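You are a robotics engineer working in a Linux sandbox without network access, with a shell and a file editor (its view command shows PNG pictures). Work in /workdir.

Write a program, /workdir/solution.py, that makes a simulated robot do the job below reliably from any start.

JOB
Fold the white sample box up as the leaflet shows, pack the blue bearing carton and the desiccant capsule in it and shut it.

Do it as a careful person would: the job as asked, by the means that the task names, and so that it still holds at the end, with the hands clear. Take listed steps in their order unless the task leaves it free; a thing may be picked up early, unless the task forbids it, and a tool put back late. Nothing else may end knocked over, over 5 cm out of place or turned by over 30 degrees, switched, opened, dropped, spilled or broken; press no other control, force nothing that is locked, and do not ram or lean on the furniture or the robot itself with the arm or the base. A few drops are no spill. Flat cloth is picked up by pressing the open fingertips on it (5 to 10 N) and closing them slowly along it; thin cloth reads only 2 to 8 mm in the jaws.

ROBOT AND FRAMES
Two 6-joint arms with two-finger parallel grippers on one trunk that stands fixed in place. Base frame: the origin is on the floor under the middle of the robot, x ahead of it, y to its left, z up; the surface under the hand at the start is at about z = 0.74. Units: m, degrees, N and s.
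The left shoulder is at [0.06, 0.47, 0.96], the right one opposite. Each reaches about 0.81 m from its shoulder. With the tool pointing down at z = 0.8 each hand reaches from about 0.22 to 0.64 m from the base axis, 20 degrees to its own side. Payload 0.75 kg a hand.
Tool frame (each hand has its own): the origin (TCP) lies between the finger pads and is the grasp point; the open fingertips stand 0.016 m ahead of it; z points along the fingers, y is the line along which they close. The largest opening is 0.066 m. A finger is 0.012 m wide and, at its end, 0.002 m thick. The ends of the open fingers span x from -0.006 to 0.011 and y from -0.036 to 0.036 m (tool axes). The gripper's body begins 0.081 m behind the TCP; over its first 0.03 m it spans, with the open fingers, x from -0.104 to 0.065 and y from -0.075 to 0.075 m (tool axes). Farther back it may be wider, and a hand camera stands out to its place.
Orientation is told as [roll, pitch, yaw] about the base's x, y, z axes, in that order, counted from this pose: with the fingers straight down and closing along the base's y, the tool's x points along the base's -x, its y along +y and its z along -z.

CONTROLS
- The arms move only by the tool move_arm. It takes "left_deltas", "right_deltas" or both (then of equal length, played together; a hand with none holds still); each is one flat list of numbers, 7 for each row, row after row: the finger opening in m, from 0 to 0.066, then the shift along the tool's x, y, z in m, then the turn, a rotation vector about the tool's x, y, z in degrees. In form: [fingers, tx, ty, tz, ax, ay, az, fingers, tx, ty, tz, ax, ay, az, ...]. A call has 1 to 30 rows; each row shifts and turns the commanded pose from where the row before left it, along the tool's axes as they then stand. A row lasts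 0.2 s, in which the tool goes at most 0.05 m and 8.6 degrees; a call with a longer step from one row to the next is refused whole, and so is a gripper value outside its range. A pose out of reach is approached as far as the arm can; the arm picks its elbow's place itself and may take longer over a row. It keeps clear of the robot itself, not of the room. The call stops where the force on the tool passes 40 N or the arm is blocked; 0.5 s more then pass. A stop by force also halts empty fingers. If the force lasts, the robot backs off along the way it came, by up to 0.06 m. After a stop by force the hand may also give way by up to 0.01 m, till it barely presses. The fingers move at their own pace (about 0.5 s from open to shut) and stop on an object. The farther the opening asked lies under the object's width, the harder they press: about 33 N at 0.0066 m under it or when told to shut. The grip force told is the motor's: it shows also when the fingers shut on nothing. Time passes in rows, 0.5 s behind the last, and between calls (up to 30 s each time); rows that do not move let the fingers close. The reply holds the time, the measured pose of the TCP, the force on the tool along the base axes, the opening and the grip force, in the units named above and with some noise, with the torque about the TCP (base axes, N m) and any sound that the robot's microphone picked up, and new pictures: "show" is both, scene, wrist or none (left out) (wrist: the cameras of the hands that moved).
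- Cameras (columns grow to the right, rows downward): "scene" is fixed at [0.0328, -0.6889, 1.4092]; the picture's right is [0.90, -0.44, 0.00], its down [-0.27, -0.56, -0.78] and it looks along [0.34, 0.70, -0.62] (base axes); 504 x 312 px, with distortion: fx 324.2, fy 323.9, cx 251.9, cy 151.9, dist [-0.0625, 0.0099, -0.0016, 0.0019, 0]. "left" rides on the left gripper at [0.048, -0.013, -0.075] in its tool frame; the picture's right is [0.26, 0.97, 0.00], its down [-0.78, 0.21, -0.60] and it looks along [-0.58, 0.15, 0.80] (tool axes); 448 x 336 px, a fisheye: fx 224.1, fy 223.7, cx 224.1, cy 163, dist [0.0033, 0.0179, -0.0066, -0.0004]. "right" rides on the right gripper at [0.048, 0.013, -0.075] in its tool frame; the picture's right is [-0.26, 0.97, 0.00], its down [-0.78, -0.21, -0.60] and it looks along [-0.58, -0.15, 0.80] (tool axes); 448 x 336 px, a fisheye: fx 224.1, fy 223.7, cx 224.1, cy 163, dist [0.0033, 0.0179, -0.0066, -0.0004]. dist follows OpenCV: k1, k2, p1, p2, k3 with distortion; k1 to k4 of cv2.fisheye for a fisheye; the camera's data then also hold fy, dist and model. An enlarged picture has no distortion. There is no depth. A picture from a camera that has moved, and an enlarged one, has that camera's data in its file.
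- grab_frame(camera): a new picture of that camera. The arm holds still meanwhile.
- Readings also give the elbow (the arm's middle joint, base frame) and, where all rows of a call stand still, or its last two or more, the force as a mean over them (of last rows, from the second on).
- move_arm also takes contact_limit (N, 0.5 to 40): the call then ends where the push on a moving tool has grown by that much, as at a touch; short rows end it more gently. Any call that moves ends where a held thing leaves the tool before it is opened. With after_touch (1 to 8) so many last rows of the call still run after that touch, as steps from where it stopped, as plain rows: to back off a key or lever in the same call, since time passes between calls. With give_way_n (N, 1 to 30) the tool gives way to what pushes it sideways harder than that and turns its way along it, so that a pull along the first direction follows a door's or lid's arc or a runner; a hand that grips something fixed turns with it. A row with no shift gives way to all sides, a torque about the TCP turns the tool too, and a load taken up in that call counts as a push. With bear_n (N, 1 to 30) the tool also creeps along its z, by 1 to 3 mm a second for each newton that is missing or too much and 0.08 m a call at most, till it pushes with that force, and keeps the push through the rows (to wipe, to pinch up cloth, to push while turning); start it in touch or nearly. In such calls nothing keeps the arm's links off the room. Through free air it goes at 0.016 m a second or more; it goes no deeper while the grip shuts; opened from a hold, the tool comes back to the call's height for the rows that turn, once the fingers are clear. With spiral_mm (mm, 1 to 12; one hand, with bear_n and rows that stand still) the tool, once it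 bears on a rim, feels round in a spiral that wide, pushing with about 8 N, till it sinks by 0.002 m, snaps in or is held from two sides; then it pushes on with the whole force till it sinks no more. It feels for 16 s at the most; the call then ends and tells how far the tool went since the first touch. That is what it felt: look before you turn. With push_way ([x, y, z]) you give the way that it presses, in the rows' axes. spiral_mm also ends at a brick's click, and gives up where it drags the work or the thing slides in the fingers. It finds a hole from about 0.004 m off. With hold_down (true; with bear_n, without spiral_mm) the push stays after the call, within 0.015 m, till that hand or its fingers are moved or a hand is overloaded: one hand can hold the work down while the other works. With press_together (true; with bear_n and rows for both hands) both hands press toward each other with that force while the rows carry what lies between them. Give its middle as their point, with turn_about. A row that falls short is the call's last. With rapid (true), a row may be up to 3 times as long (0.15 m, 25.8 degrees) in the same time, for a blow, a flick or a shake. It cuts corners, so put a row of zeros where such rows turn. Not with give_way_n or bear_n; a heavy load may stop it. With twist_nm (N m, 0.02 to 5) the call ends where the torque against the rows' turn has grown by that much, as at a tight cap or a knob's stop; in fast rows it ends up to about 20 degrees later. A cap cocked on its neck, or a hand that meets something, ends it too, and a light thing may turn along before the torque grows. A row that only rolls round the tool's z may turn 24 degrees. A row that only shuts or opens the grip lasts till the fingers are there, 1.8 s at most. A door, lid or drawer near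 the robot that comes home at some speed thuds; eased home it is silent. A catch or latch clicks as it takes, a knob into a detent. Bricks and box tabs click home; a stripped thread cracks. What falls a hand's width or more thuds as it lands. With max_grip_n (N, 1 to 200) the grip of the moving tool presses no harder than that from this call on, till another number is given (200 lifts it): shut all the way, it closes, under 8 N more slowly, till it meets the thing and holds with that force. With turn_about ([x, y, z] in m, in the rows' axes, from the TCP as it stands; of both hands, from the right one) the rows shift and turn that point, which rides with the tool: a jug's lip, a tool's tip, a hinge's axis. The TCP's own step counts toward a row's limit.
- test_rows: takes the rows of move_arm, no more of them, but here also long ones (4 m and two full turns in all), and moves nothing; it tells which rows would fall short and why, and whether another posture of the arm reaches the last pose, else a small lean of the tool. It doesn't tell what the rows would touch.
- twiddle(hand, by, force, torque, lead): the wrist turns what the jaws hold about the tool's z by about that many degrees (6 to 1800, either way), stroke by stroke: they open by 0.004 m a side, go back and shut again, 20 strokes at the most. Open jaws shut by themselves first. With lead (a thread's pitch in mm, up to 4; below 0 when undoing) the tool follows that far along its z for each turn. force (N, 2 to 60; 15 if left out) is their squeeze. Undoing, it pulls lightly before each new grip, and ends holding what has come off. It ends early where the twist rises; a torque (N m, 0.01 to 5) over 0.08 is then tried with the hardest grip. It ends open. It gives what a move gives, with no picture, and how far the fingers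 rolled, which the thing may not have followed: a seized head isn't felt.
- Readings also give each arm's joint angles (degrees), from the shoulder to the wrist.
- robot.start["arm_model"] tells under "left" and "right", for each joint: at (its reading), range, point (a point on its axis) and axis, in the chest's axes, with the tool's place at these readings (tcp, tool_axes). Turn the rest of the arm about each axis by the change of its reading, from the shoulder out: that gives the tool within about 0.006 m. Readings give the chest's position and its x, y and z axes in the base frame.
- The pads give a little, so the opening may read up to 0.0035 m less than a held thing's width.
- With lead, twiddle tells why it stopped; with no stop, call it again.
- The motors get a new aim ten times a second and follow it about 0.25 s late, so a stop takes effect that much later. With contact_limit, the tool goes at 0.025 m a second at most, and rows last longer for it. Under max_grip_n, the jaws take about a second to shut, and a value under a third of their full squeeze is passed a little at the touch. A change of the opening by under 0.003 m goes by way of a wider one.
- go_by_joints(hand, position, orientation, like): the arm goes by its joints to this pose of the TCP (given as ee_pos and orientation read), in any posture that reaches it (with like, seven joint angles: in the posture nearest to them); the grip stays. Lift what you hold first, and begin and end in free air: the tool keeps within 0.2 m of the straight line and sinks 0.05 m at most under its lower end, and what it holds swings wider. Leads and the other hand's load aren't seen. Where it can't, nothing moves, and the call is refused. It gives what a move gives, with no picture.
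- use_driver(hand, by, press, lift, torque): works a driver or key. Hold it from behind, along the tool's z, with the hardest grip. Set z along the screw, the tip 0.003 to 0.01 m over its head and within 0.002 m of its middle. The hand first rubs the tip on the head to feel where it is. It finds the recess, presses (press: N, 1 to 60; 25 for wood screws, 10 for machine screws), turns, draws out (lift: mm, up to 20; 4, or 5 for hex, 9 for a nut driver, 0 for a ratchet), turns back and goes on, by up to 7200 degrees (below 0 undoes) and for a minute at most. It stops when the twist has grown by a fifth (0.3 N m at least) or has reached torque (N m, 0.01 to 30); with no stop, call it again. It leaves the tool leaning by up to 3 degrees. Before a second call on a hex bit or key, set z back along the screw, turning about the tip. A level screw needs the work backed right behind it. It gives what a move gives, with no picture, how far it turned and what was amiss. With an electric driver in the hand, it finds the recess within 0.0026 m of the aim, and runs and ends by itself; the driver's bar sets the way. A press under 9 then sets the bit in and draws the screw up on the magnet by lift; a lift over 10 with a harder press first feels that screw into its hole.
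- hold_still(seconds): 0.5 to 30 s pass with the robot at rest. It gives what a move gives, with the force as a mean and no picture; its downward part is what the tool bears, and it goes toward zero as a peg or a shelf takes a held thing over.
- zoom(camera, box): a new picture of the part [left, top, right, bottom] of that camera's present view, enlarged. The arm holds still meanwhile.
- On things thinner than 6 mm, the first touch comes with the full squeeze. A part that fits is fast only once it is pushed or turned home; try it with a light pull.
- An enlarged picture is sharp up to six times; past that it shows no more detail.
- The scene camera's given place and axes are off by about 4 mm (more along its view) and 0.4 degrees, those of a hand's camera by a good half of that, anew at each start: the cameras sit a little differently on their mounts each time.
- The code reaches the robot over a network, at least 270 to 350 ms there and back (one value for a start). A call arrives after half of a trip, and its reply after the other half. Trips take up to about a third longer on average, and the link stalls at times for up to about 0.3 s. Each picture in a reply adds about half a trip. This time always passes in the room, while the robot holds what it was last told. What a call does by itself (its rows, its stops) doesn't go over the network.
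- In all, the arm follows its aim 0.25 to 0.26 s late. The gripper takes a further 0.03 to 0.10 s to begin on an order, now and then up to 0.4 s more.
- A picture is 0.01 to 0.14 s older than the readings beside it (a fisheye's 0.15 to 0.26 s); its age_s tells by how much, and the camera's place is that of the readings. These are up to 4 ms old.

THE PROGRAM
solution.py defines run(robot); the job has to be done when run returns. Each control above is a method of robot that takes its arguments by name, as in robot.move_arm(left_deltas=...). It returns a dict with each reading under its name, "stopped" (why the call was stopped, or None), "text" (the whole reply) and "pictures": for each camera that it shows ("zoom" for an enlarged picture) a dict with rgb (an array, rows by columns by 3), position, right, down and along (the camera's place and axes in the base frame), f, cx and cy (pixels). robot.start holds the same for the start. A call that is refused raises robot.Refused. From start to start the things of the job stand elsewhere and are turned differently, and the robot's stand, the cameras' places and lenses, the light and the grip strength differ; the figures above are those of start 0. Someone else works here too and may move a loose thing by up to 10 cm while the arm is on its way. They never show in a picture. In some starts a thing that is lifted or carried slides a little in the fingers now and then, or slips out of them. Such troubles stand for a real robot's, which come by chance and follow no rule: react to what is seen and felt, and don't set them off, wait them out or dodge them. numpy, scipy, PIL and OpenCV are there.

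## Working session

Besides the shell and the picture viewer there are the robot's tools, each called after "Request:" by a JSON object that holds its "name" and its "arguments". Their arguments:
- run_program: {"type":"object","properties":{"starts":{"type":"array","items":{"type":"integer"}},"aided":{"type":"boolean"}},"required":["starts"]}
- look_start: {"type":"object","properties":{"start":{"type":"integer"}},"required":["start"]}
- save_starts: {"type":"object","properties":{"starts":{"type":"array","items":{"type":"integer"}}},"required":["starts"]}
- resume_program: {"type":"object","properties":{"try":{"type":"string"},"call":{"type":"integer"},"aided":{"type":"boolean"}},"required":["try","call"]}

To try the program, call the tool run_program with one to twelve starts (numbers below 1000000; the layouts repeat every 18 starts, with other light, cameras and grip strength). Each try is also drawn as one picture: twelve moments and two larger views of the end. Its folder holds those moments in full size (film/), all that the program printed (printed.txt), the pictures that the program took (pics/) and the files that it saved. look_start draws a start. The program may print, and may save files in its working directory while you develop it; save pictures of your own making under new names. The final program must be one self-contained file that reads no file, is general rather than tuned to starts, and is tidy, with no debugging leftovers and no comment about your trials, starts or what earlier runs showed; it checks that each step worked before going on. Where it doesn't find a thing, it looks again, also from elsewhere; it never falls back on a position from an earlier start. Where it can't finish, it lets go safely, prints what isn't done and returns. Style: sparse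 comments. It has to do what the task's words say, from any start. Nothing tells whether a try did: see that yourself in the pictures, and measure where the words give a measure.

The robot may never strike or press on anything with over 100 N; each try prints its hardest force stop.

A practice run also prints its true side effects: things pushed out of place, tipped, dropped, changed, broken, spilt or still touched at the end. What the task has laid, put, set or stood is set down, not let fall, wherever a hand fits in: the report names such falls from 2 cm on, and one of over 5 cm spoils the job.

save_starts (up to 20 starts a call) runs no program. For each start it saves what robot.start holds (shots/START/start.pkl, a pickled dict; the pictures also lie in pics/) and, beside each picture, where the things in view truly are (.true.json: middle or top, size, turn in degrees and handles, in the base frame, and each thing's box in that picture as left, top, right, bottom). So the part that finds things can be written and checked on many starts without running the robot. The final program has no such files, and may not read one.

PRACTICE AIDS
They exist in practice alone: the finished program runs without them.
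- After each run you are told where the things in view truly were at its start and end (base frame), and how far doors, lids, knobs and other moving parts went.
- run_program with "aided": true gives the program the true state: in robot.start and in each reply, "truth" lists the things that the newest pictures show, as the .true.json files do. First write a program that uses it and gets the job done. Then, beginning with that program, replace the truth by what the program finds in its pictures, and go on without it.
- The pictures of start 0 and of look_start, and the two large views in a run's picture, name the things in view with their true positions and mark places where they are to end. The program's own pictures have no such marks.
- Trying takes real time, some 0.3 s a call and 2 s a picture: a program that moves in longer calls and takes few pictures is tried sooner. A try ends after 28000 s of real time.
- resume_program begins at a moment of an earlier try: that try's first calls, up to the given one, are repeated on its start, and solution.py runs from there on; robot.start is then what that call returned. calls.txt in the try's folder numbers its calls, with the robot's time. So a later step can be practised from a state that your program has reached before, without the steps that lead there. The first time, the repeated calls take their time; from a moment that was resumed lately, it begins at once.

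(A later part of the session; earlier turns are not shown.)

```bash
cd /workdir; cat src/10_kin.py src/20_model.py src/35_hand.py src/40_robot.py
```

```text
"""Fold the sample box as its leaflet shows, pack the carton and the capsule, and shut it."""
import copy

import cv2
import numpy as np
from scipy.ndimage import map_coordinates
from scipy.spatial.transform import Rotation as Rot

MM = 0.001
DEG = np.pi / 180
TABLE = 0.74
OPEN = 0.066
HANDS = ("left", "right")
TIP = np.array([3.8, 0, 16.0]) * MM
EX, EY, EZ = np.eye(3)


class Trouble(Exception):
    pass


# ---------------------------------------------------------------- geometry

def vec(*v):
    return np.array(v, float)


def unit(v):
    return np.asarray(v, float) / (np.linalg.norm(v) + 1e-12)


def rx(a):
    c, s = np.cos(a), np.sin(a)
    return np.array([[1, 0, 0], [0, c, -s], [0, s, c]])


def ry(a):
    c, s = np.cos(a), np.sin(a)
    return np.array([[c, 0, s], [0, 1, 0], [-s, 0, c]])


def rz(a):
    c, s = np.cos(a), np.sin(a)
    return np.array([[c, -s, 0], [s, c, 0], [0, 0, 1]])


def rotation(v):
    return cv2.Rodrigues(np.asarray(v, float))[0]


def rotvec(R):
    return Rot.from_matrix(R).as_rotvec()


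def wrap(a, period=2 * np.pi):
    return (a + period / 2) % period - period / 2


DOWN = np.diag([-1.0, 1.0, -1.0])


def aim(yaw, lean_x=0.0, lean_y=0.0):
    """Tool axes: turned by yaw, the fingers then swung toward +x and +y (all in degrees)."""
    return rotation(vec(lean_y, -lean_x, 0) * DEG) @ rz(yaw * DEG) @ DOWN


# ---------------------------------------------------------------- arm kinematics

UPPER, FORE, WRIST = np.hypot(0.06, 0.3), 0.3, 0.2
UPPER_BEND = np.arctan2(0.06, 0.3)
LINK_TO_TOOL = np.array([[0, 0, 1.0], [0, 1, 0], [-1, 0, 0]])
SHOULDER = {"left": vec(0.06, 0.47, 0.96), "right": vec(0.06, -0.47, 0.96)}
JOINT_RANGE = np.array([[-170, 170], [-100, 66], [17, 174], [-170, 170], [6, 122], [-170, 170]]) * DEG


def forward(hand, q):
    """TCP, tool axes, and the axis and a point of each joint."""
    A = rz(q[0])
    shoulder = SHOULDER[hand]
    elbow = shoulder + (A @ ry(q[1] + UPPER_BEND))[:, 2] * UPPER
    B = A @ ry(q[1] + q[2] - np.pi / 2)
    wrist = elbow + B[:, 0] * FORE
    C = B @ rx(q[3])
    D = C @ ry(q[4])
    axes = np.array([A[:, 2], A[:, 1], A[:, 1], B[:, 0], C[:, 1], D[:, 0]])
    points = np.array([shoulder, shoulder, elbow, wrist, wrist, wrist])
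    return wrist + D[:, 0] * WRIST, D @ rx(q[5]) @ LINK_TO_TOOL, axes, points


def inverse(hand, p, R):
    """Joint angles with the elbow up; the arm is stretched toward a pose that is too far."""
    d = p - R[:, 2] * WRIST - SHOULDER[hand]
    heading, out = np.arctan2(d[1], d[0]), np.hypot(d[0], d[1])
    span = np.clip(np.hypot(out, d[2]), 0.05, UPPER + FORE - 1e-6)
    lift = np.arctan2(out, d[2]) - np.arccos((UPPER ** 2 + span ** 2 - FORE ** 2) / (2 * UPPER * span)) - UPPER_BEND
    bend = np.pi - np.arccos((UPPER ** 2 + FORE ** 2 - span ** 2) / (2 * UPPER * FORE)) + UPPER_BEND
    M = (rz(heading) @ ry(lift + bend - np.pi / 2)).T @ R @ LINK_TO_TOOL.T
    return vec(heading, lift, bend, np.arctan2(M[1, 0], -M[2, 0]), np.arccos(np.clip(M[0, 0], -1, 1)),
               np.arctan2(M[0, 1], M[0, 2]))


def in_range(q):
    return bool(np.all(q >= JOINT_RANGE[:, 0]) and np.all(q <= JOINT_RANGE[:, 1]))


# ---------------------------------------------------------------- the blank
# Box frame: origin on the table under the middle of the floor panel, y toward the rolled front wall,
# x toward the "far" side wall. Outlines are in mm, anticlockwise.

HALF = 1.4 * MM


def mirrored(points):
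    return [(-x, y) for x, y in points[::-1]]


def both_halves(points):
    return points + mirrored(points)


def make_panels():
    """name: (parent, point on the hinge, hinge axis, outline)"""
    panels = {
        "floor": (None, (0, 0), (1, 0), both_halves([(76.5, -81.6), (76.5, 81.6)])),
        "front": ("floor", (0, 81.6), (1, 0), both_halves([(76.5, 81.6), (77.8, 87.7), (77.8, 131.7), (73.6, 131.7)])),
        "top": ("front", (0, 130.7), (1, 0), both_halves([(73.6, 131.7), (73.5, 137.4)])),
        "inner": ("top", (0, 137.4), (1, 0), both_halves(
            [(73.5, 137.4), (70.7, 185.9), (59.7, 185.9), (57.5, 188.9), (26.6, 188.9), (24.2, 185.9)])),
        "back": ("floor", (0, -81.6), (-1, 0), both_halves([(72.4, -131.2), (76.2, -131.2), (76.2, -81.6)])),
        "lid": ("back", (0, -130.7), (-1, 0), both_halves(
            [(67, -284.6), (72.4, -284.6), (72.4, -277.5), (72.4, -137.5), (72.4, -131.2)])),
        "flap": ("lid", (0, -283.6), (-1, 0), both_halves([(55.1, -324.7), (67, -284.6)])),
    }
    for side, s in (("far", 1), ("near", -1)):
        flip = list if s > 0 else mirrored
        panels[side] = ("floor", (76.5 * s, 0), (0, -s), flip(
            [(76.5, -79), (80.2, -79), (123.3, -79), (125.2, -79), (125.2, 79), (123.3, 79), (80.2, 79), (76.5, 79)]))
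        panels[side + " front ear"] = (side, (0, 78.2), (1, 0), flip(
            [(80.2, 79), (123.3, 79), (123.3, 119.5), (113.4, 139.3), (80.2, 139.3)]))
        panels[side + " back ear"] = (side, (0, -78.2), (-1, 0), flip(
            [(80.2, -134.2), (113.3, -134.2), (123.3, -114.3), (123.3, -79), (80.2, -79)]))
        panels[side + " wing"] = ("lid", (71.9 * s, 0), (0, -s), flip(
            [(72.4, -277.5), (112.6, -261), (112.6, -181.8), (104.9, -166.2), (96.7, -153.5), (88, -144),
             (80, -138.7), (72.4, -137.5)]))
    return {name: (parent, vec(*pivot, 0) * MM, vec(*axis, 0), np.array(outline) * MM)
            for name, (parent, pivot, axis, outline) in panels.items()}


PANELS = make_panels()
NAMES = list(PANELS)
HINGES = NAMES[1:]
SLOTS = [np.array([(a, 73.7), (a, 78.7), (b, 78.7), (b, 73.7)]) * MM for a, b in ((23.5, 60.6), (-60.6, -23.5))]


def within(outline, p):
    return cv2.pointPolygonTest((outline / MM).astype(np.float32), (float(p[0] / MM), float(p[1] / MM)), False) > 0


def sample_edges(step=4 * MM):
    """Points along all outlines: panel, place, outward normal, and the panel across a crease (-1 at a cut)."""
    found = []
    for k, name in enumerate(NAMES):
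        for outline in [PANELS[name][3]] + (SLOTS if name == "floor" else []):
            for a, b in zip(outline, np.roll(outline, -1, 0)):
                length = np.linalg.norm(b - a)
                if length < 7 * MM:
                    continue
                along = (b - a) / length
                out = vec(along[1], -along[0])
                n = max(1, int((length - 3 * MM) / step))
                for s in (np.arange(n) + 0.5) / n * (length - 3 * MM) + 1.5 * MM:
                    p = a + s * along
                    across = [j for j, m in enumerate(NAMES) if j != k and within(PANELS[m][3], p + out * 0.6 * MM)]
                    found.append((k, [*p, 0], [*out, 0], across[0] if across else -1))
    return [np.array(column) for column in zip(*found)]


EDGE_PANEL, EDGE_POINT, EDGE_OUT, EDGE_ACROSS = sample_edges()


class Box:
    """Place of the box on the table and the angle of each crease (degrees)."""

    def __init__(self, x=0.0, y=0.0, yaw=0.0, angles=None):
        self.x, self.y, self.yaw = x, y, yaw
        self.angles = dict.fromkeys(HINGES, 0.0) | (angles or {})

    def copy(self, angles=None):
        return Box(self.x, self.y, self.yaw, self.angles | (angles or {}))

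    @property
    def R(self):
        return rz(self.yaw)

    def at(self, x, y, z):
        """A point given in mm in the box frame, in the base frame."""
        return vec(self.x, self.y, TABLE) + self.R @ vec(x, y, z) * MM

    def local(self, p):
        return self.R.T @ (p - vec(self.x, self.y, TABLE)) / MM

    def frames(self):
        """For each panel, what carries a point of the flat blank's mid-plane to the base frame."""
        frames = {"floor": (self.R, vec(self.x, self.y, TABLE + HALF))}
        for name in HINGES:
            parent, pivot, axis, _ = PANELS[name]
            R, t = frames[parent]
            turn = rotation(axis * self.angles[name] * DEG)
            frames[name] = (R @ turn, t + R @ (pivot - turn @ pivot))
        return frames


# ---------------------------------------------------------------- the shape of the arms

def block(x0, x1, y0, y1, z0, z1):
    return np.array([(x, y, z) for x in (x0, x1) for y in (y0, y1) for z in (z0, z1)], float)


FINGER = np.array([(x, y, z) for z, xs, ys in ((16, (-1, 8.8), (0, 2.5)), (-41, (-24, 24), (4, 25)),
                                               (-51, (-25, 25), (4.5, 25.5))) for x in xs for y in ys])
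FINGER_ROOT = block(-20, 20, 5, 25.5, -81, -51)
BODY = [np.r_[block(-20, 20, -76, 76, -104, -76), block(-34, 34, -20, 20, -104, -98)],
        block(-24, 24, -22, 22, -160, -104),
        block(-24, 24, -32, 32, -225, -160),
        np.r_[block(-107, -100, -22, 22, -122, -95), block(-70, -62, -22, 22, -138, -113)],
        block(-70, -24, -12, 12, -138, -122)]
LENS = block(38, 64, -13, 13, -92, -66)


def hand_parts(hand, gap):
    """Convex pieces of a hand in its tool frame; the first two are the fingers."""
    sides = [(part + EY * gap / MM / 2) * vec(1, s, 1) for part in (FINGER, FINGER_ROOT) for s in (1, -1)]
    return [part * MM for part in sides + BODY + [LENS + EY * (13 if hand == "right" else -13)]]


def arm_parts(hand, q, gap):
    p, R, axes, points = forward(hand, q)
    parts = [part @ R.T + p for part in hand_parts(hand, gap)]
    for a, b in ((points[2], points[3]), (points[1], points[2])):
        along = unit(b - a)
        frame = np.array([along, axes[1], np.cross(along, axes[1])])
        parts.append(block(-0.03, np.linalg.norm(b - a) + 0.02, -0.04, 0.04, -0.035, 0.035) @ frame + a)
    return parts


# ---------------------------------------------------------------- moving the arms

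PLAY = vec(0.08, 0.7, 0.45, 0.15, 0.25, 0.22) * DEG
SAG = vec(0, 0.28, 0.08, 0.25, 0, -0.05) * DEG
STIFFNESS = vec(45, 230, 200, 12, 37, 10)


class Pose:
    """Where the point between the fingertips is to be, the tool's axes, the opening and the push (N)."""

    def __init__(self, p, R, gap, force=(0, 0, 0)):
        self.p, self.R, self.gap, self.force = np.array(p, float), R, gap, np.array(force, float)

    def but(self, **changes):
        return Pose(**(vars(self) | changes))

    def shifted(self, d):
        return self.but(p=self.p + d)

    def toward(self, other, t):
        return Pose(self.p + (other.p - self.p) * t, rotation(rotvec(other.R @ self.R.T) * t) @ self.R,
                    other.gap, self.force + (other.force - self.force) * t)


class Arm:
    """Turns true poses into rows, allowing for the readings' offsets and the joints' play and softness."""

    def __init__(self, hand, calibration, reply):
        self.hand, self.calibration = hand, calibration
        self.read(reply)
        self.sag = SAG.copy()
        self.resync()

    def read(self, reply):
        h = self.hand
        self.told = (np.array(reply[h + "_ee_pos"]),
                     Rot.from_euler("xyz", reply[h + "_orientation"], degrees=True).as_matrix() @ DOWN)
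        self.q = inverse(h, *self.told)
        self.gap, self.force = reply[h + "_finger_gap"], np.array(reply[h + "_ft_force"])

    def resync(self):
        self.commanded = self.told
        self.lag = np.zeros(6)
        self.wanted = self.q
        self.goal = self.pose

    @property
    def pose(self):
        p, R = forward(self.hand, self.q + self.calibration.offsets(self.hand))[:2]
        return Pose(p + R @ TIP, R, self.gap)

    def joints(self, pose):
        return inverse(self.hand, pose.p - pose.R @ TIP, pose.R) - self.calibration.offsets(self.hand)

    def reaches(self, pose):
        return in_range(self.joints(pose))

    def row(self, pose):
        q = self.joints(pose)
        if not in_range(q):
            raise Trouble(f"the {self.hand} hand cannot reach {pose.p.round(3)}")
        self.lag = np.clip(self.lag + 3 * (q - self.wanted), -PLAY, PLAY)
        _, _, axes, points = forward(self.hand, q)
        give = np.cross(axes, pose.p - points) @ pose.force / STIFFNESS
        p, R = forward(self.hand, q + self.lag - self.sag + give)[:2]
        p0, R0 = self.commanded
        shift, turn = R0.T @ (p - p0), rotvec(R0.T @ R)
        scale = min(1.0, 0.048 / (np.linalg.norm(shift) + 1e-9), 8.4 * DEG / (np.linalg.norm(turn) + 1e-9))
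        shift, turn = shift * scale, turn * scale
        self.commanded, self.wanted, self.goal = (p0 + R0 @ shift, R0 @ rotation(turn)), q, pose
        return [float(v) for v in (np.clip(pose.gap, 0, OPEN), *shift, *turn / DEG)]

    def learn(self):
        """After a move through free air: takes up a share of what the joints fell short by."""
        self.sag += 0.4 * np.clip(self.q - self.wanted, -0.6 * DEG, 0.6 * DEG)


class Rig:
    def __init__(self, robot):
        self.robot = robot
        self.calibration = Calibration()
        self.arms = {h: Arm(h, self.calibration, robot.start) for h in HANDS}
        self.left, self.right = self.arms["left"], self.arms["right"]

    def take(self, reply):
        for arm in self.arms.values():
            arm.read(reply)
        return reply

    def move(self, step=30.0, turn=7.0, rest=0, free=False, grip=None, **paths):
        """Takes each named hand through its poses, by at most step mm and turn degrees a row."""
        paths = {h: path if isinstance(path, list) else [path] for h, path in paths.items()}
        rows = {h: [] for h in paths}
        for k in range(max(map(len, paths.values()))):
            legs = {h: (self.arms[h].goal, path[min(k, len(path) - 1)]) for h, path in paths.items()}
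            n = int(np.ceil(max(max(np.linalg.norm(b.p - a.p) / MM / step, np.linalg.norm(b.force - a.force) / 4,
                                    np.linalg.norm(rotvec(b.R @ a.R.T)) / DEG / turn, 0.5)
                                for a, b in legs.values()) - 1e-6))
            for h, (a, b) in legs.items():
                rows[h] += [self.arms[h].row(a.toward(b, (i + 1) / n)) for i in range(n)]
        for h in paths:
            rows[h] += [self.arms[h].row(self.arms[h].goal) for _ in range(rest)]
        for first in range(0, len(next(iter(rows.values()))), 30):
            call = {h + "_deltas": sum(r[first:first + 30], []) for h, r in rows.items()}
            reply = self.take(self.robot.move_arm(**call, **({"max_grip_n": grip} if grip else {})))
            if reply["stopped"]:
                for h in paths:
                    self.arms[h].resync()
                raise Trouble(reply["stopped"])
        if free:
            for h in paths:
                self.arms[h].learn()
        return reply

    def view(self, camera, picture=None):
        view = View(picture or self.robot.grab_frame(camera=camera)["pictures"][camera])
        if camera in HANDS:
            view.hand, view.q = camera, self.arms[camera].q
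        return self.calibration.place(view)
```

```bash
cd /workdir; cat src/30_cam.py src/60_job.py; cat build.py
```

```text
# ---------------------------------------------------------------- cameras

class View:
    """A picture with its lens and the camera's pose (columns of R: right, down, along)."""

    def __init__(self, picture):
        self.rgb = np.asarray(picture["rgb"])
        self.size = vec(self.rgb.shape[1], self.rgb.shape[0])
        self.focal = vec(picture["f"], picture.get("fy", picture["f"]))
        self.centre = vec(picture["cx"], picture["cy"])
        self.model, self.dist = picture.get("model"), picture.get("dist")
        self.told_p = np.array(picture["position"], float)
        self.told_R = Rot.from_matrix(np.array([picture[k] for k in ("right", "down", "along")]).T).as_matrix()
        self.p, self.R = self.told_p, self.told_R
        self.hand = self.q = None
        self.white = cv2.GaussianBlur(self.rgb.min(2).astype(np.float32), (0, 0), 0.6)

    def lens(self, c):
        x, y, z = c[..., 0], c[..., 1], c[..., 2]
        if self.model == "fisheye":
            r = np.hypot(x, y) + 1e-12
            t = np.minimum(np.arctan2(r, z), 1.5)
            k, t2 = self.dist, t * t
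            s = t * (1 + t2 * (k[0] + t2 * (k[1] + t2 * (k[2] + t2 * k[3])))) / r
            a, b = x * s, y * s
        else:
            z = np.maximum(z, 1e-3)
            a, b = x / z, y / z
            if self.dist is not None:
                k1, k2, p1, p2, k3 = self.dist
                r2 = np.minimum(a * a + b * b, 2.0)
                g = 1 + r2 * (k1 + r2 * (k2 + r2 * k3))
                a, b = (a * g + 2 * p1 * a * b + p2 * (r2 + 2 * a * a),
                        b * g + p1 * (r2 + 2 * b * b) + 2 * p2 * a * b)
        return np.stack([a, b], -1) * self.focal + self.centre

    def project(self, points):
        return self.lens((points - self.p) @ self.R)

    def rays(self, pixels):
        d = (np.asarray(pixels, float).reshape(-1, 2) - self.centre) / self.focal
        if self.model == "fisheye":
            r = np.hypot(d[:, 0], d[:, 1]) + 1e-12
            t, k = r.copy(), self.dist
            for _ in range(8):
                t2 = t * t
                t = r / (1 + t2 * (k[0] + t2 * (k[1] + t2 * (k[2] + t2 * k[3]))))
            c = np.c_[d * (np.sin(t) / r)[:, None], np.cos(t)]
        else:
            if self.dist is not None:
                d = cv2.undistortPoints(d[:, None], np.eye(3), np.asarray(self.dist, float))[:, 0]
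            c = np.c_[d, np.ones(len(d))]
        return c @ self.R.T

    def on_plane(self, pixels, z):
        d = self.rays(pixels)
        return self.p + d * ((z - self.p[2]) / np.minimum(d[:, 2], -1e-3))[:, None]

    def shows(self, pixels, margin=3):
        ok = np.all((pixels > margin) & (pixels < self.size - 1 - margin), -1)
        if self.model == "fisheye":
            ok &= np.linalg.norm((pixels - self.centre) / self.focal, axis=-1) < 1.03
        return ok

    def sample(self, pixels, image=None):
        image = self.white if image is None else image
        return map_coordinates(image, [pixels[..., 1], pixels[..., 0]], order=1, mode="nearest")


def image_normals(view, points, along, outward):
    pixels = view.project(points)
    t = view.project(points + along * 1e-4) - pixels
    n = np.stack([t[:, 1], -t[:, 0]], 1) / (np.linalg.norm(t, axis=1)[:, None] + 1e-12)
    return pixels, n * np.where(((view.project(points + outward * 1e-4) - pixels) * n).sum(1) < 0, -1, 1)[:, None]


def steepest_fall(view, pixels, normals, reach):
    """Along each normal: offset of the steepest fall in whiteness, and the values before and behind it."""
    steps = np.arange(-reach - 3, reach + 3.01, 0.5)
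    line = pixels[:, None] + steps[None, :, None] * normals[:, None]
    value = view.sample(line)
    fall = value[:, :-4] - value[:, 4:]
    i, k = np.arange(len(pixels)), fall[:, 4:-4].argmax(1) + 4
    a, b, c = fall[i, k - 1], fall[i, k], fall[i, k + 1]
    offset = steps[k + 2] + 0.5 * np.clip(0.5 * (a - c) / np.minimum(a - 2 * b + c, -1e-6), -1, 1)
    ok = view.shows(line[:, 0]) & view.shows(line[:, -1]) & (b >= a) & (b >= c)
    return offset, value[i, k - 1], value[i, k + 7], b * ok


def jacobian(f, x, steps):
    base = f(x)
    return base, np.stack([(f(x + np.eye(len(x))[k] * s) - base) / s for k, s in enumerate(steps)], -1)


def flat_outline(box):
    cut = EDGE_ACROSS < 0
    R, t = box.frames()["floor"]
    return (EDGE_POINT[cut] + EZ * HALF) @ R.T + t, EDGE_OUT[cut] @ R.T


def outline_score(view, white, inner, outer):
    """How well bright card inside and darker table outside bear out an outline, given in camera axes."""
    a, b = view.lens(inner), view.lens(outer)
    ok = view.shows(a) & view.shows(b)
    a, b = [np.clip(np.rint(u), 0, view.size - 1).astype(int) for u in (a, b)]
    card, table = white[a[..., 1], a[..., 0]], white[b[..., 1], b[..., 0]]
    return (np.clip(card - table, -20, 40) * (ok & (table > 0.25 * card))).sum(-1)


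def locate_camera(view, box, spread):
    """Moves the view's pose onto the flat blank's outline; gives the information matrix of the fit, or None."""
    points, out = flat_outline(box)
    white = cv2.GaussianBlur(view.white, (0, 0), 1.5)
    inner, outer = [(points[::4] + out[::4] * d - view.p) @ view.R for d in (-6 * MM, 6 * MM)]
    grid, rolls = np.arange(-spread, spread + 0.1, 0.6), np.arange(-spread, spread + 0.1, 2.0)
    turns = Rot.from_rotvec(np.stack(np.meshgrid(grid, grid, rolls), -1).reshape(-1, 3) * DEG).as_matrix()
    view.R = view.R @ turns[outline_score(view, white, inner @ turns, outer @ turns).argmax()]
    p0, R0 = view.p, view.R
    weak = np.diag(1 / vec(*[0.03] * 3, *[0.2] * 3) ** 2)
    for reach in (8, 6, 4, 3, 2, 2, 2):
        pixels, normals = image_normals(view, points, np.cross(EZ, out), out)
        offset, card, table, fall = steepest_fall(view, pixels, normals, reach)
        ok = (fall > 12) & (table > 0.22 * card) & (card > 110)
        if ok.sum() < 80:
            return None
        P, n = points[ok], normals[ok]
        _, J = jacobian(lambda x: (view.lens((P - view.p - x[:3]) @ rotation(x[3:]) @ view.R) * n).sum(1),
                        np.zeros(6), [1e-5] * 6)
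        x, r = np.zeros(6), offset[ok]
        drift = np.r_[view.p - p0, rotvec(view.R @ R0.T)]
        for _ in range(6):
            w = 1 / (1 + ((r - J @ x) / max(0.4, reach / 5)) ** 2)
            info = (J.T * w) @ J
            x = np.linalg.solve(info + weak, (J.T * w) @ r - weak @ drift)
        view.p, view.R = view.p + x[:3], rotation(x[3:]) @ view.R
    return info if (np.abs(r - J @ x) < 0.6).sum() > max(80, 0.7 * len(r)) else None


def finger_outline(gap):
    """Points on the outline of the fingers' ends as the hand's camera sees it: place, direction, outward side."""
    lines = (((-0.8, 0, 16), (1, 0, 0), (0, -1, 0), np.linspace(2, 7.7, 8)),
             ((-0.8, 0, 16), (-0.352, 0.094, -1), (-1, -1, 0), np.linspace(3, 20, 10)),
             ((8.9, 2.7, 16), (0.205, 0.417, -1), (1, 0, 1), np.linspace(3, 20, 10)))
    found = [(((vec(*a) + vec(*d) * t) * MM + EY * gap / 2) * m, unit(d) * m, unit(out) * m)
             for m in (vec(1, 1, 1), vec(1, -1, 1)) for a, d, out, ts in lines for t in ts]
    return [np.array(column) for column in zip(*found)]


def locate_fingers(view):
    """Where the point between the open fingertips lies in the axes of the hand's camera, or None."""
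    p, R = forward(view.hand, view.q)[:2]
    eye = copy.copy(view)
    eye.p, eye.R = R.T @ (view.told_p - p), R.T @ view.told_R
    eye.white = 255 - cv2.GaussianBlur(view.rgb.max(2).astype(np.float32), (0, 0), 0.6)
    points, along, out = finger_outline(OPEN)
    normals = image_normals(eye, points, along, out)[1]
    grid = np.stack(np.meshgrid(*[np.arange(-9, 9.1) * MM] * 3), -1).reshape(-1, 3)
    u = eye.lens((points - eye.p - grid[:, None]) @ eye.R)
    eye.p = eye.p + grid[np.clip(eye.sample(u - 2 * normals) - eye.sample(u + 2 * normals), -10, 40).sum(1).argmax()]
    for reach in (3, 2, 2):
        offset, _, _, fall = steepest_fall(eye, eye.project(points), normals, reach)
        _, J = jacobian(lambda x: (eye.lens((points - eye.p - x) @ eye.R) * normals).sum(1), np.zeros(3), [1e-5] * 3)
        w = (fall > 15) / (1 + (offset / reach * 2) ** 2)
        eye.p = eye.p + np.linalg.solve((J.T * w) @ J + np.eye(3), (J.T * w) @ offset)
    return (TIP - eye.p) @ eye.R if ((fall > 15) & (np.abs(offset) < 0.6)).sum() >= 46 else None


class Calibration:
    """Offsets of the joints' readings and of the cameras' mounts, fitted to sightings of the flat blank."""

    ARM_PRIOR = np.r_[vec(1.5, 1, 1, 3, 2.5, 3) * DEG, [2.5 * MM] * 3, [0.3 * DEG] * 3]
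    PRIOR = np.r_[ARM_PRIOR, ARM_PRIOR, [7 * MM] * 3, [0.5 * DEG] * 3]
    FLOOR = np.diag(np.r_[[0.3 * MM] * 3, [0.04 * DEG] * 3] ** 2)

    def __init__(self):
        self.x = np.zeros(30)
        self.sightings, self.tips = [], []

    def part(self, hand, x=None):
        x = self.x if x is None else x
        return {"left": x[:12], "right": x[12:24], None: x[24:]}[hand]

    def offsets(self, hand):
        return self.part(hand)[:6]

    def camera(self, view, x=None):
        c = self.part(view.hand, x)
        if view.hand is None:
            return view.told_p + c[:3], rotation(c[3:]) @ view.told_R
        p0, R0 = forward(view.hand, view.q)[:2]
        p, R = forward(view.hand, view.q + c[:6])[:2]
        return p + R @ (R0.T @ (view.told_p - p0) + c[6:9]), R @ rotation(c[9:]) @ R0.T @ view.told_R

    def place(self, view):
        view.p, view.R = self.camera(view)
        return view

    def add(self, view, box, info):
        """Takes in a camera pose found against the box, and corrects the offsets and the box."""
        weight = np.linalg.cholesky(np.linalg.inv(np.linalg.inv(info + np.eye(6)) * 0.5 ** 2 + self.FLOOR)).T
        turn = np.kron(np.eye(2), box.R)
        self.sightings.append((view, box.local(view.p) * MM, box.R.T @ view.R, weight @ turn))
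        tip = locate_fingers(view) if view.hand else None
        if tip is not None:
            self.tips.append((view, tip))
        x = np.r_[self.x, box.x, box.y, box.yaw]
        for _ in range(3):
            r, J = jacobian(self.misfit, x, [1e-6] * 33)
            x = x - np.linalg.lstsq(J, r, rcond=None)[0]
        self.x, (box.x, box.y, box.yaw) = x[:30], x[30:]
        return np.abs(self.misfit(x)[-6:]).max()

    def misfit(self, x):
        box, out = Box(*x[30:]), [x[:30] / self.PRIOR]
        for view, tip in self.tips:
            p, R = self.camera(view, x[:30])
            tcp, axes = forward(view.hand, view.q + self.part(view.hand, x[:30])[:6])[:2]
            out.append(((tcp + axes @ TIP - p) @ R - tip) / (0.5 * MM))
        for view, seen_p, seen_R, weight in self.sightings:
            p, R = self.camera(view, x[:30])
            turn = cv2.Rodrigues(box.R.T @ R @ seen_R.T)[0][:, 0]
            out.append(weight @ np.r_[box.local(p) * MM - seen_p, turn])
        return np.concatenate(out)


# ---------------------------------------------------------------- the job

SIDES = {"far": 1, "near": -1}
OWN_SIDE = {"left": 1, "right": -1}
SIDE_HINGE, SIDE_WIDTH = 76.5, 48.7
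HOLD = 15.0


def arc(first, last, step=15.0):
    return np.linspace(first, last, int(np.ceil(abs(last - first) / step)) + 1)


def cos(a):
    return np.cos(a * DEG)


def sin(a):
    return np.sin(a * DEG)


class Job:
    def __init__(self, robot):
        self.rig = Rig(robot)
        self.box = None

    def at(self, p, R, gap=0.0, finger=None, force=(0, 0, 0)):
        """A pose in the box frame (mm). With finger, p is for the fingertip that lies toward that direction."""
        p = vec(*p)
        if finger is not None:
            p = p - R[:, 1] * np.sign(R[:, 1] @ finger) * gap / 2
        return Pose(self.box.at(*p), self.box.R @ R, gap * MM, self.box.R @ vec(*force))

    def move(self, hand, path, **how):
        return self.rig.move(**how, **{hand: path})

    def go(self, hand, pose, height=90):
        """Up, across and down to a pose, with the fingertips at least that many mm over the table on the way."""
        here = self.rig.arms[hand].goal.but(force=np.zeros(3))
        z = max(TABLE + height * MM, min(here.p[2], pose.p[2]))
        rise, over = [q.shifted(EZ * max(0, z - q.p[2])) for q in (here, pose)]
        self.move(hand, [here, rise, over, pose], free=True)

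    def stand_by(self, hand):
        s = OWN_SIDE[hand]
        self.go(hand, Pose((0.3, s * 0.27, TABLE + 0.2), aim(0), OPEN))

    def hold(self, hand, y, R):
        """Presses the floor of the box on the table."""
        self.go(hand, self.at((0, y, 18), R))
        self.move(hand, [self.at((0, y, 3), R), self.at((0, y, 3), R, force=(0, 0, -HOLD))], step=5)

    def drag(self, x, y, yaw):
        """Slides the flat blank with a finger of each hand pressed on it."""
        spots = {"left": ((0, 105), aim(90, 0, -25)), "right": ((0, -150), aim(0, 0, 15))}
        for hand, (p, R) in spots.items():
            self.go(hand, self.at((*p, 18), R))
        press = lambda force: {h: self.at((*p, 3), R, force=(0, 0, -force)) for h, (p, R) in spots.items()}
        self.rig.move(step=5, **press(0))
        self.rig.move(**press(7))
        start, goal, paths = vec(self.box.x, self.box.y, self.box.yaw), vec(x, y, yaw * DEG), []
        for t in np.linspace(0, 1, 5)[1:]:
            self.box.x, self.box.y, self.box.yaw = start + (goal - start) * t
            paths.append(press(7))
        self.rig.move(step=10, turn=3, rest=1, **{h: [p[h] for p in paths] for h in HANDS})
        self.rig.move(step=10, **{h: [press(0)[h], press(0)[h].shifted(EZ * 0.03)] for h in HANDS})

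    def rock_side(self, side):
        """Pinches a side wall between its edge and its crease and tips it up, so that a finger fits under it."""
        s, y = SIDES[side], -35
        out = s * EX
        edge = SIDE_HINGE + SIDE_WIDTH

        def pose(x, z, lean, gap, finger, press=0):
            return self.at((s * x, y, z), aim(90, -s * lean, 2), gap, finger * out, (0, 0, -press))

        self.go("right", pose(edge + 6, 15, 6, 62, 1))
        self.move("right", [pose(edge + 6, 0, 6, 62, 1), pose(edge + 6, 0, 6, 62, 1, 1.5)], step=5)
        self.move("right", [pose(edge - 4, 0, 6, 62, 1, 1), pose(edge - 2, 0, 2, 62, 1, 2),
                            pose(edge - 64, 2.8, 2, 62, -1, 13)], step=3)
        self.note("level")
        pinched = lambda lean, press: pose(SIDE_HINGE + 1, 2.3, lean, 46, -1, press).but(gap=0.042)
        self.move("right", pinched(1, 13), rest=2)
        self.note("pinched")
        self.move("right", pinched(-38, 11), turn=3)
        self.note("rocked")
        self.move("right", pinched(-16, 3), turn=5)
        self.move("right", [pose(SIDE_HINGE - 2, 4, -16, 53, -1), pose(SIDE_HINGE - 4, 30, -16, 53, -1)], step=8)
        self.box.angles[side] = 17

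    def push_side(self, side):
        """Pushes a side wall well past upright, since the crease keeps only half of its bend."""
        s, y = SIDES[side], -35
        out = s * EX

        def pose(x, z, lean, gap, push=(0, 0)):
            return self.at((s * x, y, z), aim(90, -s * lean, 10), gap, out, (s * push[0], 0, push[1]))

        def on_arc(a, r, lean, gap, push):
            return pose(SIDE_HINGE + r * cos(a) + 1.4 * sin(a), 1.4 + r * sin(a) - 1.4 * cos(a), lean, gap,
                        (-push * sin(a), push * cos(a)))

        edge = SIDE_HINGE + SIDE_WIDTH * cos(self.box.angles[side])
        self.go("right", pose(edge + 7, 25, 8, 62), height=30)
        self.hold("left", 45, aim(0, 0, -35))
        self.move("right", [pose(edge + 7, 3, 8, 62), pose(edge - 2, 3, 8, 62, (-2.5, 0))], step=5)
        self.note("under")
        self.move("right", [pose(edge - 7, 15, 10, 62, (-3, 1.5)), pose(edge - 16, 26, 12, 62, (-3, 1.5))], step=3)
        self.note("lifted")
        self.move("right", [on_arc(60, 37, 15, 30, 3)] + [on_arc(a, 37, 15, 30, 3) for a in arc(75, 140)], step=6)
        self.note("over")
        self.move("right", [on_arc(a, 37, 15, 30, 0) for a in arc(120, 60, 20)] + [pose(edge - 15, 70, 10, 30)], step=12)
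        self.box.angles[side] = 70

    def fold_ear(self, hand, side, end):
        """Sweeps an ear round its crease till it lies against its side wall."""
        s, e = SIDES[side], 1 if end == "front" else -1
        a = self.box.angles[side]
        inward = vec(-s * sin(a), 0, cos(a))
        root = vec(s * (SIDE_HINGE + 22 * cos(a)), e * 78.2, 1.4 + 22 * sin(a))
        R = aim(90 * e, -8 if side == "near" else 0, -15 * e)

        def pose(b, clear=6.0):
            along, ahead = e * EY * cos(b) + inward * sin(b), inward * cos(b) - e * EY * sin(b)
            p = root + along * 36 - ahead * clear
            return self.at((p[0], p[1], max(p[2], 20)), R, force=ahead * (b > 0))

        self.go(hand, pose(0, 22))
        self.move(hand, [pose(b) for b in arc(15, 180)], step=8, rest=1)
        self.note("ear over")
        self.move(hand, [pose(150).but(force=np.zeros(3)), pose(150).but(force=np.zeros(3)).shifted(EZ * 0.06)], step=12)
        self.box.angles[f"{side} {end} ear"] = 80
import sys,glob
s=''.join(open(f).read() for f in sorted(glob.glob('/workdir/src/*.py')))
if len(sys.argv)>1:
    s+='\n'+open('/workdir/my/dev.py').read()+'\n'+open(sys.argv[1]).read()
open('/workdir/solution.py','w').write(s.rstrip()+'\n')
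compile(s,'solution.py','exec')
```

```bash
cd /workdir; cat my/dev.py my/e1.py my/mock.py my/lib.py
```

```text
# dev helpers (appended by build.py in practice only)
import pickle, os, glob, time
np.set_printoptions(suppress=True, precision=3, linewidth=200)
TRUTH={'front':'front wall','top':'wall top','inner':'inner wall','back':'back wall','lid':'lid','flap':'lid flap','far':'left side','near':'right side','far front ear':'left front ear','near front ear':'right front ear','far back ear':'left back ear','near back ear':'right back ear','far wing':'left lid wing','near wing':'right lid wing'}
SHORT={'front':'F','top':'T','inner':'I','back':'B','lid':'L','flap':'Fl','far':'far','near':'near','far front ear':'fFE','near front ear':'nFE','far back ear':'fBE','near back ear':'nBE','far wing':'fW','near wing':'nW'}
class Spy:
    def __init__(s, robot, n0=0):
        s.r=robot; s.start=robot.start; s.Refused=robot.Refused; s.n=n0; s.truth={}; s.fresh={}; s.clock=0; s.pics=[]; s.note(robot.start)
    def note(s, r):
        s.clock=r.get('clock',s.clock)
        if r.get('truth'):
            s.fresh={t['name']:t for t in r['truth']}; s.truth.update(s.fresh)
    def __getattr__(s, name):
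        f=getattr(s.r,name)
        def g(**k):
            r=f(**k); s.n+=1; s.note(r); s.last=r
            for key in r:
                if 'sound' in key or 'heard' in key or 'short' in key or 'click' in key: print('   ##',key,r[key] if not isinstance(r[key],dict) else '')
            return r
        return g
def true_box(spy):
    T=spy.truth; b=T['white sample box']; yaw=wrap((b['yaw']-180)*DEG)
    est=[]
    for n,full in TRUTH.items():
        t=spy.fresh.get('white sample box '+full)
        if t and n in('front','back','top','inner','lid','flap','far','near'):
            a=PANELS[n][2]; est.append(wrap(np.arctan2(t['axis'][1],t['axis'][0])-np.arctan2(a[1],a[0])-yaw))
    if est: yaw+=np.clip(np.mean(est),-.5*DEG,.5*DEG)
    return Box(b['centre'][0],b['centre'][1],yaw,{n:T['white sample box '+f]['now'] for n,f in TRUTH.items() if 'white sample box '+f in T})
def say_truth(spy):
    b=true_box(spy); t=spy.truth['white sample box']
    return f"[{spy.n}|{spy.clock:.0f}s] box {b.x:.3f} {b.y:.3f} z{t['centre'][2]:.3f} {b.yaw/DEG:.1f} tilt{t['tilt']} "+' '.join(f"{SHORT[n]}={a:.0f}"+('' if 'white sample box '+TRUTH[n] in spy.fresh else '?') for n,a in b.angles.items() if abs(a)>=1)
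def save(job,name):
    spy=job.rig.robot; job.rig.robot=None
    pickle.dump((spy.n,spy.truth,dump(job)),open(f'ck_{name}.pkl','wb')); job.rig.robot=spy
    print('CHECKPOINT',name,os.path.basename(os.getcwd()),'call',spy.n)
def dump(o,memo=None):
    memo={} if memo is None else memo
    if isinstance(o,(list,tuple)): return type(o)(dump(v,memo) for v in o)
    if isinstance(o,dict): return {k:dump(v,memo) for k,v in o.items()}
    if type(o).__name__ in globals() and hasattr(o,'__dict__') and not callable(o):
        if id(o) not in memo:
            memo[id(o)]=d={'__class__':type(o).__name__}; d.update({k:dump(v,memo) for k,v in vars(o).items() if not(type(o).__name__=='View' and isinstance(v,np.ndarray) and v.size>5000)})
        return memo[id(o)]
    return o
def undump(o,memo):
    if isinstance(o,(list,tuple)): return type(o)(undump(v,memo) for v in o)
    if isinstance(o,dict):
        if '__class__' not in o: return {k:undump(v,memo) for k,v in o.items()}
        if id(o) not in memo:
            c=globals()[o['__class__']]; memo[id(o)]=x=c.__new__(c); x.__dict__.update({k:undump(v,memo) for k,v in o.items() if k!='__class__'})
        return memo[id(o)]
    return o
def load(robot,run,name):
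    n,truth,d=pickle.load(open(glob.glob(f'/workdir/runs/{run}*/ck_{name}.pkl')[0],'rb'))
    job=undump(d,{}); job.rig.robot=Spy(robot,n); job.rig.robot.truth=truth|job.rig.robot.truth
    return job
def snap(job,label,cams=(),zoom=True):
    spy=job.rig.robot; k=len(spy.pics)
    if zoom:
        v=job.scene; c=job.box.at(0,0,30); u=v.project(c); r=0.21*v.focal[0]/np.linalg.norm(c-v.p)
        b=np.clip([u[0]-r,u[1]-r*.62,u[0]+r,u[1]+r*.62],0,[503,311,503,311])
        p=spy.zoom(camera='scene',box=[int(x) for x in b])['pictures']['zoom']; spy.pics.append((label,p['rgb']))
    for c in cams: spy.pics.append((label,spy.grab_frame(camera=c)['pictures'][c]['rgb']))
    print(label,say_truth(spy) if spy.truth else '')
def tips(job):
    out=''
    for h,a in job.rig.arms.items():
        out+=f" {h[0]}:{job.box.local(a.pose.p).round(1)} e{(job.box.R.T@(a.pose.p-a.goal.p)/MM).round(1)} g{a.gap/MM:.1f} F{(job.box.R.T@a.force).round()}"
    return out
def sheet(spy,cols=4):
    if not spy.pics: return
    ims=spy.pics[-16:]; rows=(len(ims)+cols-1)//cols; M=np.zeros((rows*313,cols*450,3),np.uint8)
    for k,(l,im) in enumerate(ims):
        s=min(450/im.shape[1],313/im.shape[0]); im=cv2.resize(im[...,::-1],None,fx=s,fy=s,interpolation=cv2.INTER_AREA)[:313,:450]; r,c=divmod(k,cols)
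        M[r*313:r*313+im.shape[0],c*450:c*450+im.shape[1]]=im; cv2.putText(M,l,(c*450+3,r*313+15),0,0.55,(0,0,255),2)
    cv2.imwrite('sheet.png',M); cv2.imwrite('/workdir/my/sheet.png',M)
def run(robot):
    import traceback
    global SPY
    SPY=None
    try: experiment(robot)
    except Exception: print(traceback.format_exc()[-700:])
    if SPY: sheet(SPY)
MOCK=False
def resume(robot,run,name):
    global SPY,JOB
    JOB=job=load(robot,run,name); SPY=job.rig.robot
    return job,job.rig,job.box
def finger(p,R,gap,s,force=(0,0,0)):
    return Pose(p-R[:,1]*s*gap/2,R,gap,force)
def fing(job,h):
    a=job.rig.arms[h]; P=a.pose; b=job.box; z=b.R.T@P.R[:,2]
    return f"{h[0]}+{b.local(P.p+P.R[:,1]*a.gap/2).round(1)} -{b.local(P.p-P.R[:,1]*a.gap/2).round(1)} lean{(np.arcsin(z[:2])/DEG).round(1)} g{a.gap/MM:.1f} F{(b.R.T@a.force).round()}"
def close_up(job,label,h,s=0,r=45):
    spy=job.rig.robot; gap=job.rig.arms[h].gap; sy=1 if h=='right' else -1
    d=TIP+EY*s*gap/2-vec(.048,.013*sy,-.075); c=np.array([[-.26*sy,.97,0],[-.78,-.21*sy,-.6],[-.58,-.15*sy,.8]])@d
    u=c[:2]/np.hypot(*c[:2])*np.arctan2(np.hypot(*c[:2]),c[2])*224+(224,163)
    p=spy.zoom(camera=h,box=[int(x) for x in (u[0]-r,u[1]-r*.7,u[0]+r,u[1]+r*.7)])['pictures']['zoom']; spy.pics.append((label,p['rgb']))
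    print(label,say_truth(spy) if spy.truth else '','\n   ',fing(job,h))
def ang(job,*names):
    spy=job.rig.robot
    return ' '.join(f"{SHORT[n]}={spy.truth['white sample box '+TRUTH[n]]['now']}"+('' if 'white sample box '+TRUTH[n] in spy.fresh else '?') for n in names)

def sync(job,*a,**k):
    t=true_box(job.rig.robot); b=job.box; R,d=job.offset; b.x,b.y=(rz(R)@vec(t.x,t.y,0))[:2]+d; b.yaw,b.angles=t.yaw+R,t.angles
Job.look=sync
def note(job,label,cams=None):
    spy=job.rig.robot
    if cams is not None: snap(job,label,[c for c in cams if c!='scene'],'scene' in cams)
    else: print(label,say_truth(spy))
    h=getattr(job,'active',None)
    if h: a=job.rig.arms[h]; print('    ',fing(job,h),'e',(job.box.R.T@(a.pose.p-a.goal.p)/MM).round(),'G',job.grip_read)
Job.note=note
_move=Job.move
def _mv(job,hand,path,**how):
    job.active=hand; r=_move(job,hand,path,**how); job.grip_read=r.get(hand+'_gripper_force'); return r
Job.move=_mv
def begin(robot):
    global SPY,JOB
    SPY=spy=Spy(robot); JOB=job=Job(spy); rig=job.rig; job.box=box=true_box(spy); cal=rig.calibration
    job.scene=rig.view('scene',robot.start['pictures']['scene'])
    def sight(v,spread):
        info=locate_camera(v,box,spread)
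        print(None if info is None else round(cal.add(v,box,info),1),end=' ')
    sight(job.scene,2)
    for h,s,o in (('right',-1,'left'),('left',1,'right')):
        job.stand_by(o)
        for i,(x,y,z,yaw,lx,ly) in enumerate([(0.33,0.05,0.9,0,0,20),(0.3,0.1,0.87,50,-10,10),(0.33,0.03,0.87,-30,15,25),(0.36,0.02,0.85,60,-25,25),(0.33,0.1,0.88,20,22,-5)]):
            rig.move(free=True,rest=1,**{h:Pose([x,box.y*.5+s*y,z],aim(-s*yaw,lx,-s*ly),OPEN)})
            sight(rig.view(h),8 if i==0 else 2)
    t=true_box(spy); R=box.yaw-t.yaw; job.offset=(R,vec(box.x,box.y)-(rz(R)@vec(t.x,t.y,0))[:2]); print('\noff',box.x-t.x,box.y-t.y,R/DEG,len(cal.tips))
    return job,rig,box
def experiment(robot):
    job,rig,box=begin(robot)
    save(job,'cal')
    job.drag(0.345,-0.05,0); job.stand_by('left'); job.note('dragged',['scene']); job.look()
    save(job,'drag')
    job.rock_side('far'); job.note('free',['right']); job.look()
    save(job,'rock')
    job.push_side('far'); job.note('done',['scene']); job.look()
    save(job,'far')
    if MOCK:
        box.x=.372; box.yaw=-3*DEG; job.stand_by('left')
        job.rock_side('near'); job.push_side('near'); job.stand_by('left'); job.hold('right',-55,aim(0,0,35))
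        job.fold_ear('left','far','front'); job.fold_ear('left','near','front')
# kinematic dry run with clearances: python3 my/mock.py START
import sys,pickle,json,runpy,os,inspect,numpy as np,mujoco,cv2
from scipy.spatial.transform import Rotation as Rot
from scipy.spatial import ConvexHull
os.makedirs('/tmp/mock',exist_ok=True); os.chdir('/tmp/mock')
G=runpy.run_path('/workdir/solution.py'); G=G['run'].__globals__; G['MOCK']=True
s=int(sys.argv[1]); H=G['HANDS']; blk=G['block']; LIM=float(os.environ.get('LIM',12))
parts={}
for h in H:
    for n,p in zip('f+ f- root+ root- rail motor wrist bracket strut lens'.split(),G['hand_parts'](h,0)): parts[h[0]+':'+n]=p
    parts[h[0]+':fore']=blk(-.03,.32,-.04,.04,-.035,.035)
for n in G['NAMES']: o=G['PANELS'][n][3]; parts['b:'+n]=np.r_[np.c_[o,0*o[:,0]-.0014],np.c_[o,0*o[:,0]+.0014]]
parts['w:plate']=blk(-.1,.18,-.7,.7,.80,.833); parts['w:table']=blk(.17,1,-.8,.8,.6,.74)
parts['w:leaflet']=np.array([(x,y,z) for y in(-.4,.15) for x,z in((.49,.74),(.683,.74),(.62,1.005))])
xml='<mujoco><asset>'+''.join(f'<mesh name="{n}" vertex="{" ".join(map(str,p.ravel()))}"/>' for n,p in parts.items())+'</asset><worldbody>'+''.join(f'<body mocap="true"><geom type="mesh" mesh="{n}"/></body>' for n in parts)+'</worldbody></mujoco>'
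M=mujoco.MjModel.from_xml_string(xml); D=mujoco.MjData(M); N=list(parts); ID={n:i for i,n in enumerate(N)}; PL={n:(np.eye(3),np.zeros(3)) for n in N}
def put(n,R,p): PL[n]=(R,p); D.mocap_pos[ID[n]]=p; D.mocap_quat[ID[n]]=np.roll(Rot.from_matrix(R).as_quat(),1)
def place(job,gaps):
    for h in H:
        q=job.rig.arms[h].q+job.rig.calibration.offsets(h); p,R,ax,pt=G['forward'](h,q)
        for n in N:
            if n[0]==h[0] and n[2:]!='fore': put(n,R,p+R[:,1]*gaps[h]/2*{'+':1,'-':-1}.get(n[-1],0))
        a=G['unit'](pt[3]-pt[2]); put(h[0]+':fore',np.array([a,ax[1],np.cross(a,ax[1])]).T,pt[2])
    if job.box:
        for n,(R,t) in job.box.frames().items(): put('b:'+n,R,t)
    mujoco.mj_kinematics(M,D)
def pairs(hs):
    L=[n for n in N if n[0]=='l']; R=[n for n in N if n[0]=='r']; B=[n for n in N if n[0]=='b']; A=[n for n in L+R if n[0] in [h[0] for h in hs]]; body=[n for n in A if n[2:] not in('f+','f-')]
    return {'hands':[(a,b) for a in L for b in R],'plate':[(a,'w:plate') for a in A],'leaflet':[(a,'w:leaflet') for a in A+B],'table':[(a,'w:table') for a in body],'box':[(a,b) for a in body for b in B]}
def dist(a,b):
    i,j=ID[a],ID[b]
    if np.linalg.norm(D.geom_xpos[i]-D.geom_xpos[j])>M.geom_rbound[i]+M.geom_rbound[j]+.03: return 30
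    return mujoco.mj_geomDistance(M,D,i,j,.03,None)*1000
PICS=[]
def draw(job,label):
    ims=[]; c=job.box.at(0,-30,70)
    for az,el in ((180,8),(125,35)):
        d=G['rz'](np.radians(az-180))@np.array([np.cos(np.radians(el)),0,-np.sin(np.radians(el))]); r=G['unit'](np.cross(d,[0,0,1])); V=np.array([r,np.cross(d,r),d]); F=[]
        for n in N:
            if n[0]=='w' or n[2:]=='fore': continue
            R,p=PL[n]; P=(parts[n]@R.T+p-c)@V.T; hl=ConvexHull(P)
            for t,e in zip(hl.simplices,hl.equations):
                if e[2]<0: F.append((P[t,2].mean()+.2*(n=='b:floor'),P[t,:2],np.array({'l':(200,120,60),'r':(60,120,200),'b':(235,235,235)}[n[0]])*(.45+.55*abs(e[:3]@[.3,.6,.74]))))
        im=np.full((260,400,3),255,np.uint8)
        for _,P,col in sorted(F,key=lambda f:-f[0]): cv2.fillConvexPoly(im,np.rint((P*800+(200,160))*8).astype(np.int32),col.tolist(),cv2.LINE_AA,3)
        cv2.putText(im,label,(3,14),0,.5,(0,0,255),1); ims.append(im)
    PICS.append(np.hstack(ims))
def caller():
    return '<'.join(f'{f.function}:{f.lineno}' for f in inspect.stack(0)[2:] if f.filename.endswith('solution.py') and f.function not in('move','g','run','experiment'))
class Mock:
    class Refused(Exception): pass
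    def __init__(m):
        m.start=pickle.load(open(f'/workdir/shots/{s}/start.pkl','rb'))
        m.truth=list({t['name']:t for c in ['scene','left','right'] for t in json.load(open(f'/workdir/shots/{s}/pics/000_{c}.true.json'))['things']}.values())
        m.start['truth']=m.truth; m.r={k:v for k,v in m.start.items() if k!='pictures'}; m.r['stopped']=None; m.r['text']=''
        m.P={h:(np.array(m.r[h+'_ee_pos']),Rot.from_euler('xyz',m.r[h+'_orientation'],degrees=True).as_matrix()@G['DOWN']) for h in H}
    def set(m,h,p,R):
        m.P[h]=p,R; m.r[h+'_ee_pos']=p; m.r[h+'_orientation']=Rot.from_matrix(R@G['DOWN']).as_euler('xyz',degrees=True)
    def move_arm(m,**k):
        hs=[h for h in H if h+'_deltas' in k]; rows={h:np.reshape(k[h+'_deltas'],(-1,7)) for h in hs}; job=G['JOB']; best={}; PP=pairs(hs); jump=0; lim=99
        for i in range(len(rows[hs[0]])):
            for h in hs:
                p,R=m.P[h]; row=rows[h][i]; m.set(h,p+R@row[1:4],R@G['rotation'](np.radians(row[4:]))); m.r[h+'_finger_gap']=row[0]
                a=job.rig.arms[h]; q0=a.q; a.read(m.r); jump=max(jump,np.abs(a.q-q0).max()); J=G['JOINT_RANGE']; mg=np.degrees(np.minimum(a.q-J[:,0],J[:,1]-a.q))
                if mg.min()<best.get('joint',(LIM*.7,))[0]: best['joint']=(mg.min(),h,f'q{mg.argmin()+1}')
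            place(job,{h:m.r[h+'_finger_gap'] for h in H})
            for key,pp in PP.items():
                d=min((dist(a,b),a,b) for a,b in pp)
                if d[0]<best.get(key,(LIM,))[0]: best[key]=d
        if jump>.3: best['jump']=(np.degrees(jump),'','')
        if best: print('  !',caller(),' '.join(f'{k}={v[0]:.0f}({v[1]} {v[2]})' for k,v in best.items()))
        m.r['clock']+=len(rows[hs[0]])*.2+.85
        return dict(m.r)
    def hold_still(m,seconds): return dict(m.r)
    def grab_frame(m,camera): return {'pictures':{camera:m.start['pictures'][camera]}}
    def zoom(m,camera,box): return {'pictures':{'zoom':m.start['pictures'][camera]}}
m=Mock()
G['locate_camera']=lambda *a:None
G['sheet']=lambda *a:None
for k in('PLAY','SAG'): G[k]=np.zeros(6)
G['STIFFNESS']=np.full(6,1e9)
if 'load' in G:
    ld=G['load']
    def load(robot,*a):
        tr=m.start.pop('truth'); m.r.pop('truth'); job=ld(robot,*a)
        for h,arm in job.rig.arms.items():
            arm.sag=np.zeros(6); arm.lag=np.zeros(6); arm.commanded=G['forward'](h,arm.wanted)[:2]; m.set(h,*arm.commanded); m.r[h+'_finger_gap']=arm.goal.gap; arm.read(m.r)
        return job
    G['load']=load
G['Arm'].learn=lambda s:None
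G['Job'].note=lambda job,label,*a,**k:draw(job,label)
G['Job'].look=lambda job,*a,**k:None
G['run'](m)
print('clock',round(m.r['clock']))
if PICS:
    PICS=PICS[-12:]; PICS+=[PICS[0]*0+255]*(len(PICS)%2); cv2.imwrite('/workdir/my/mock.png',np.vstack([np.hstack(PICS[k:k+2]) for k in range(0,len(PICS),2)]))
import glob,sys,pickle,json
exec(''.join(open(f).read() for f in sorted(glob.glob('/workdir/src/*.py'))))
np.set_printoptions(suppress=True, precision=3, linewidth=200)
sys.path.insert(0,'/workdir/my')
from mont import mont
def start(s): return pickle.load(open(f'/workdir/shots/{s}/start.pkl','rb'))
def truth(s): return {t['name']:t for c in ['scene','left','right'] for t in json.load(open(f'/workdir/shots/{s}/pics/000_{c}.true.json'))['things']}
def tbox(s):
    b=truth(s)['white sample box']; return Box(*b['centre'][:2],wrap((b['yaw']-180)*DEG))
def ortho(v,z,x0=0.0,x1=0.8,y0=-0.65,y1=0.55,res=0.003):
    Y,X=np.meshgrid(np.arange(y1,y0,-res),np.arange(x1,x0,-res)); uv=v.project(np.stack([X,Y,0*X+z],-1)).astype(np.float32)
    return cv2.remap(v.rgb[...,::-1],uv[...,0],uv[...,1],cv2.INTER_LINEAR)
```

```bash
cd /workdir; python3 build.py my/e1.py
```

```text
(no output)
```

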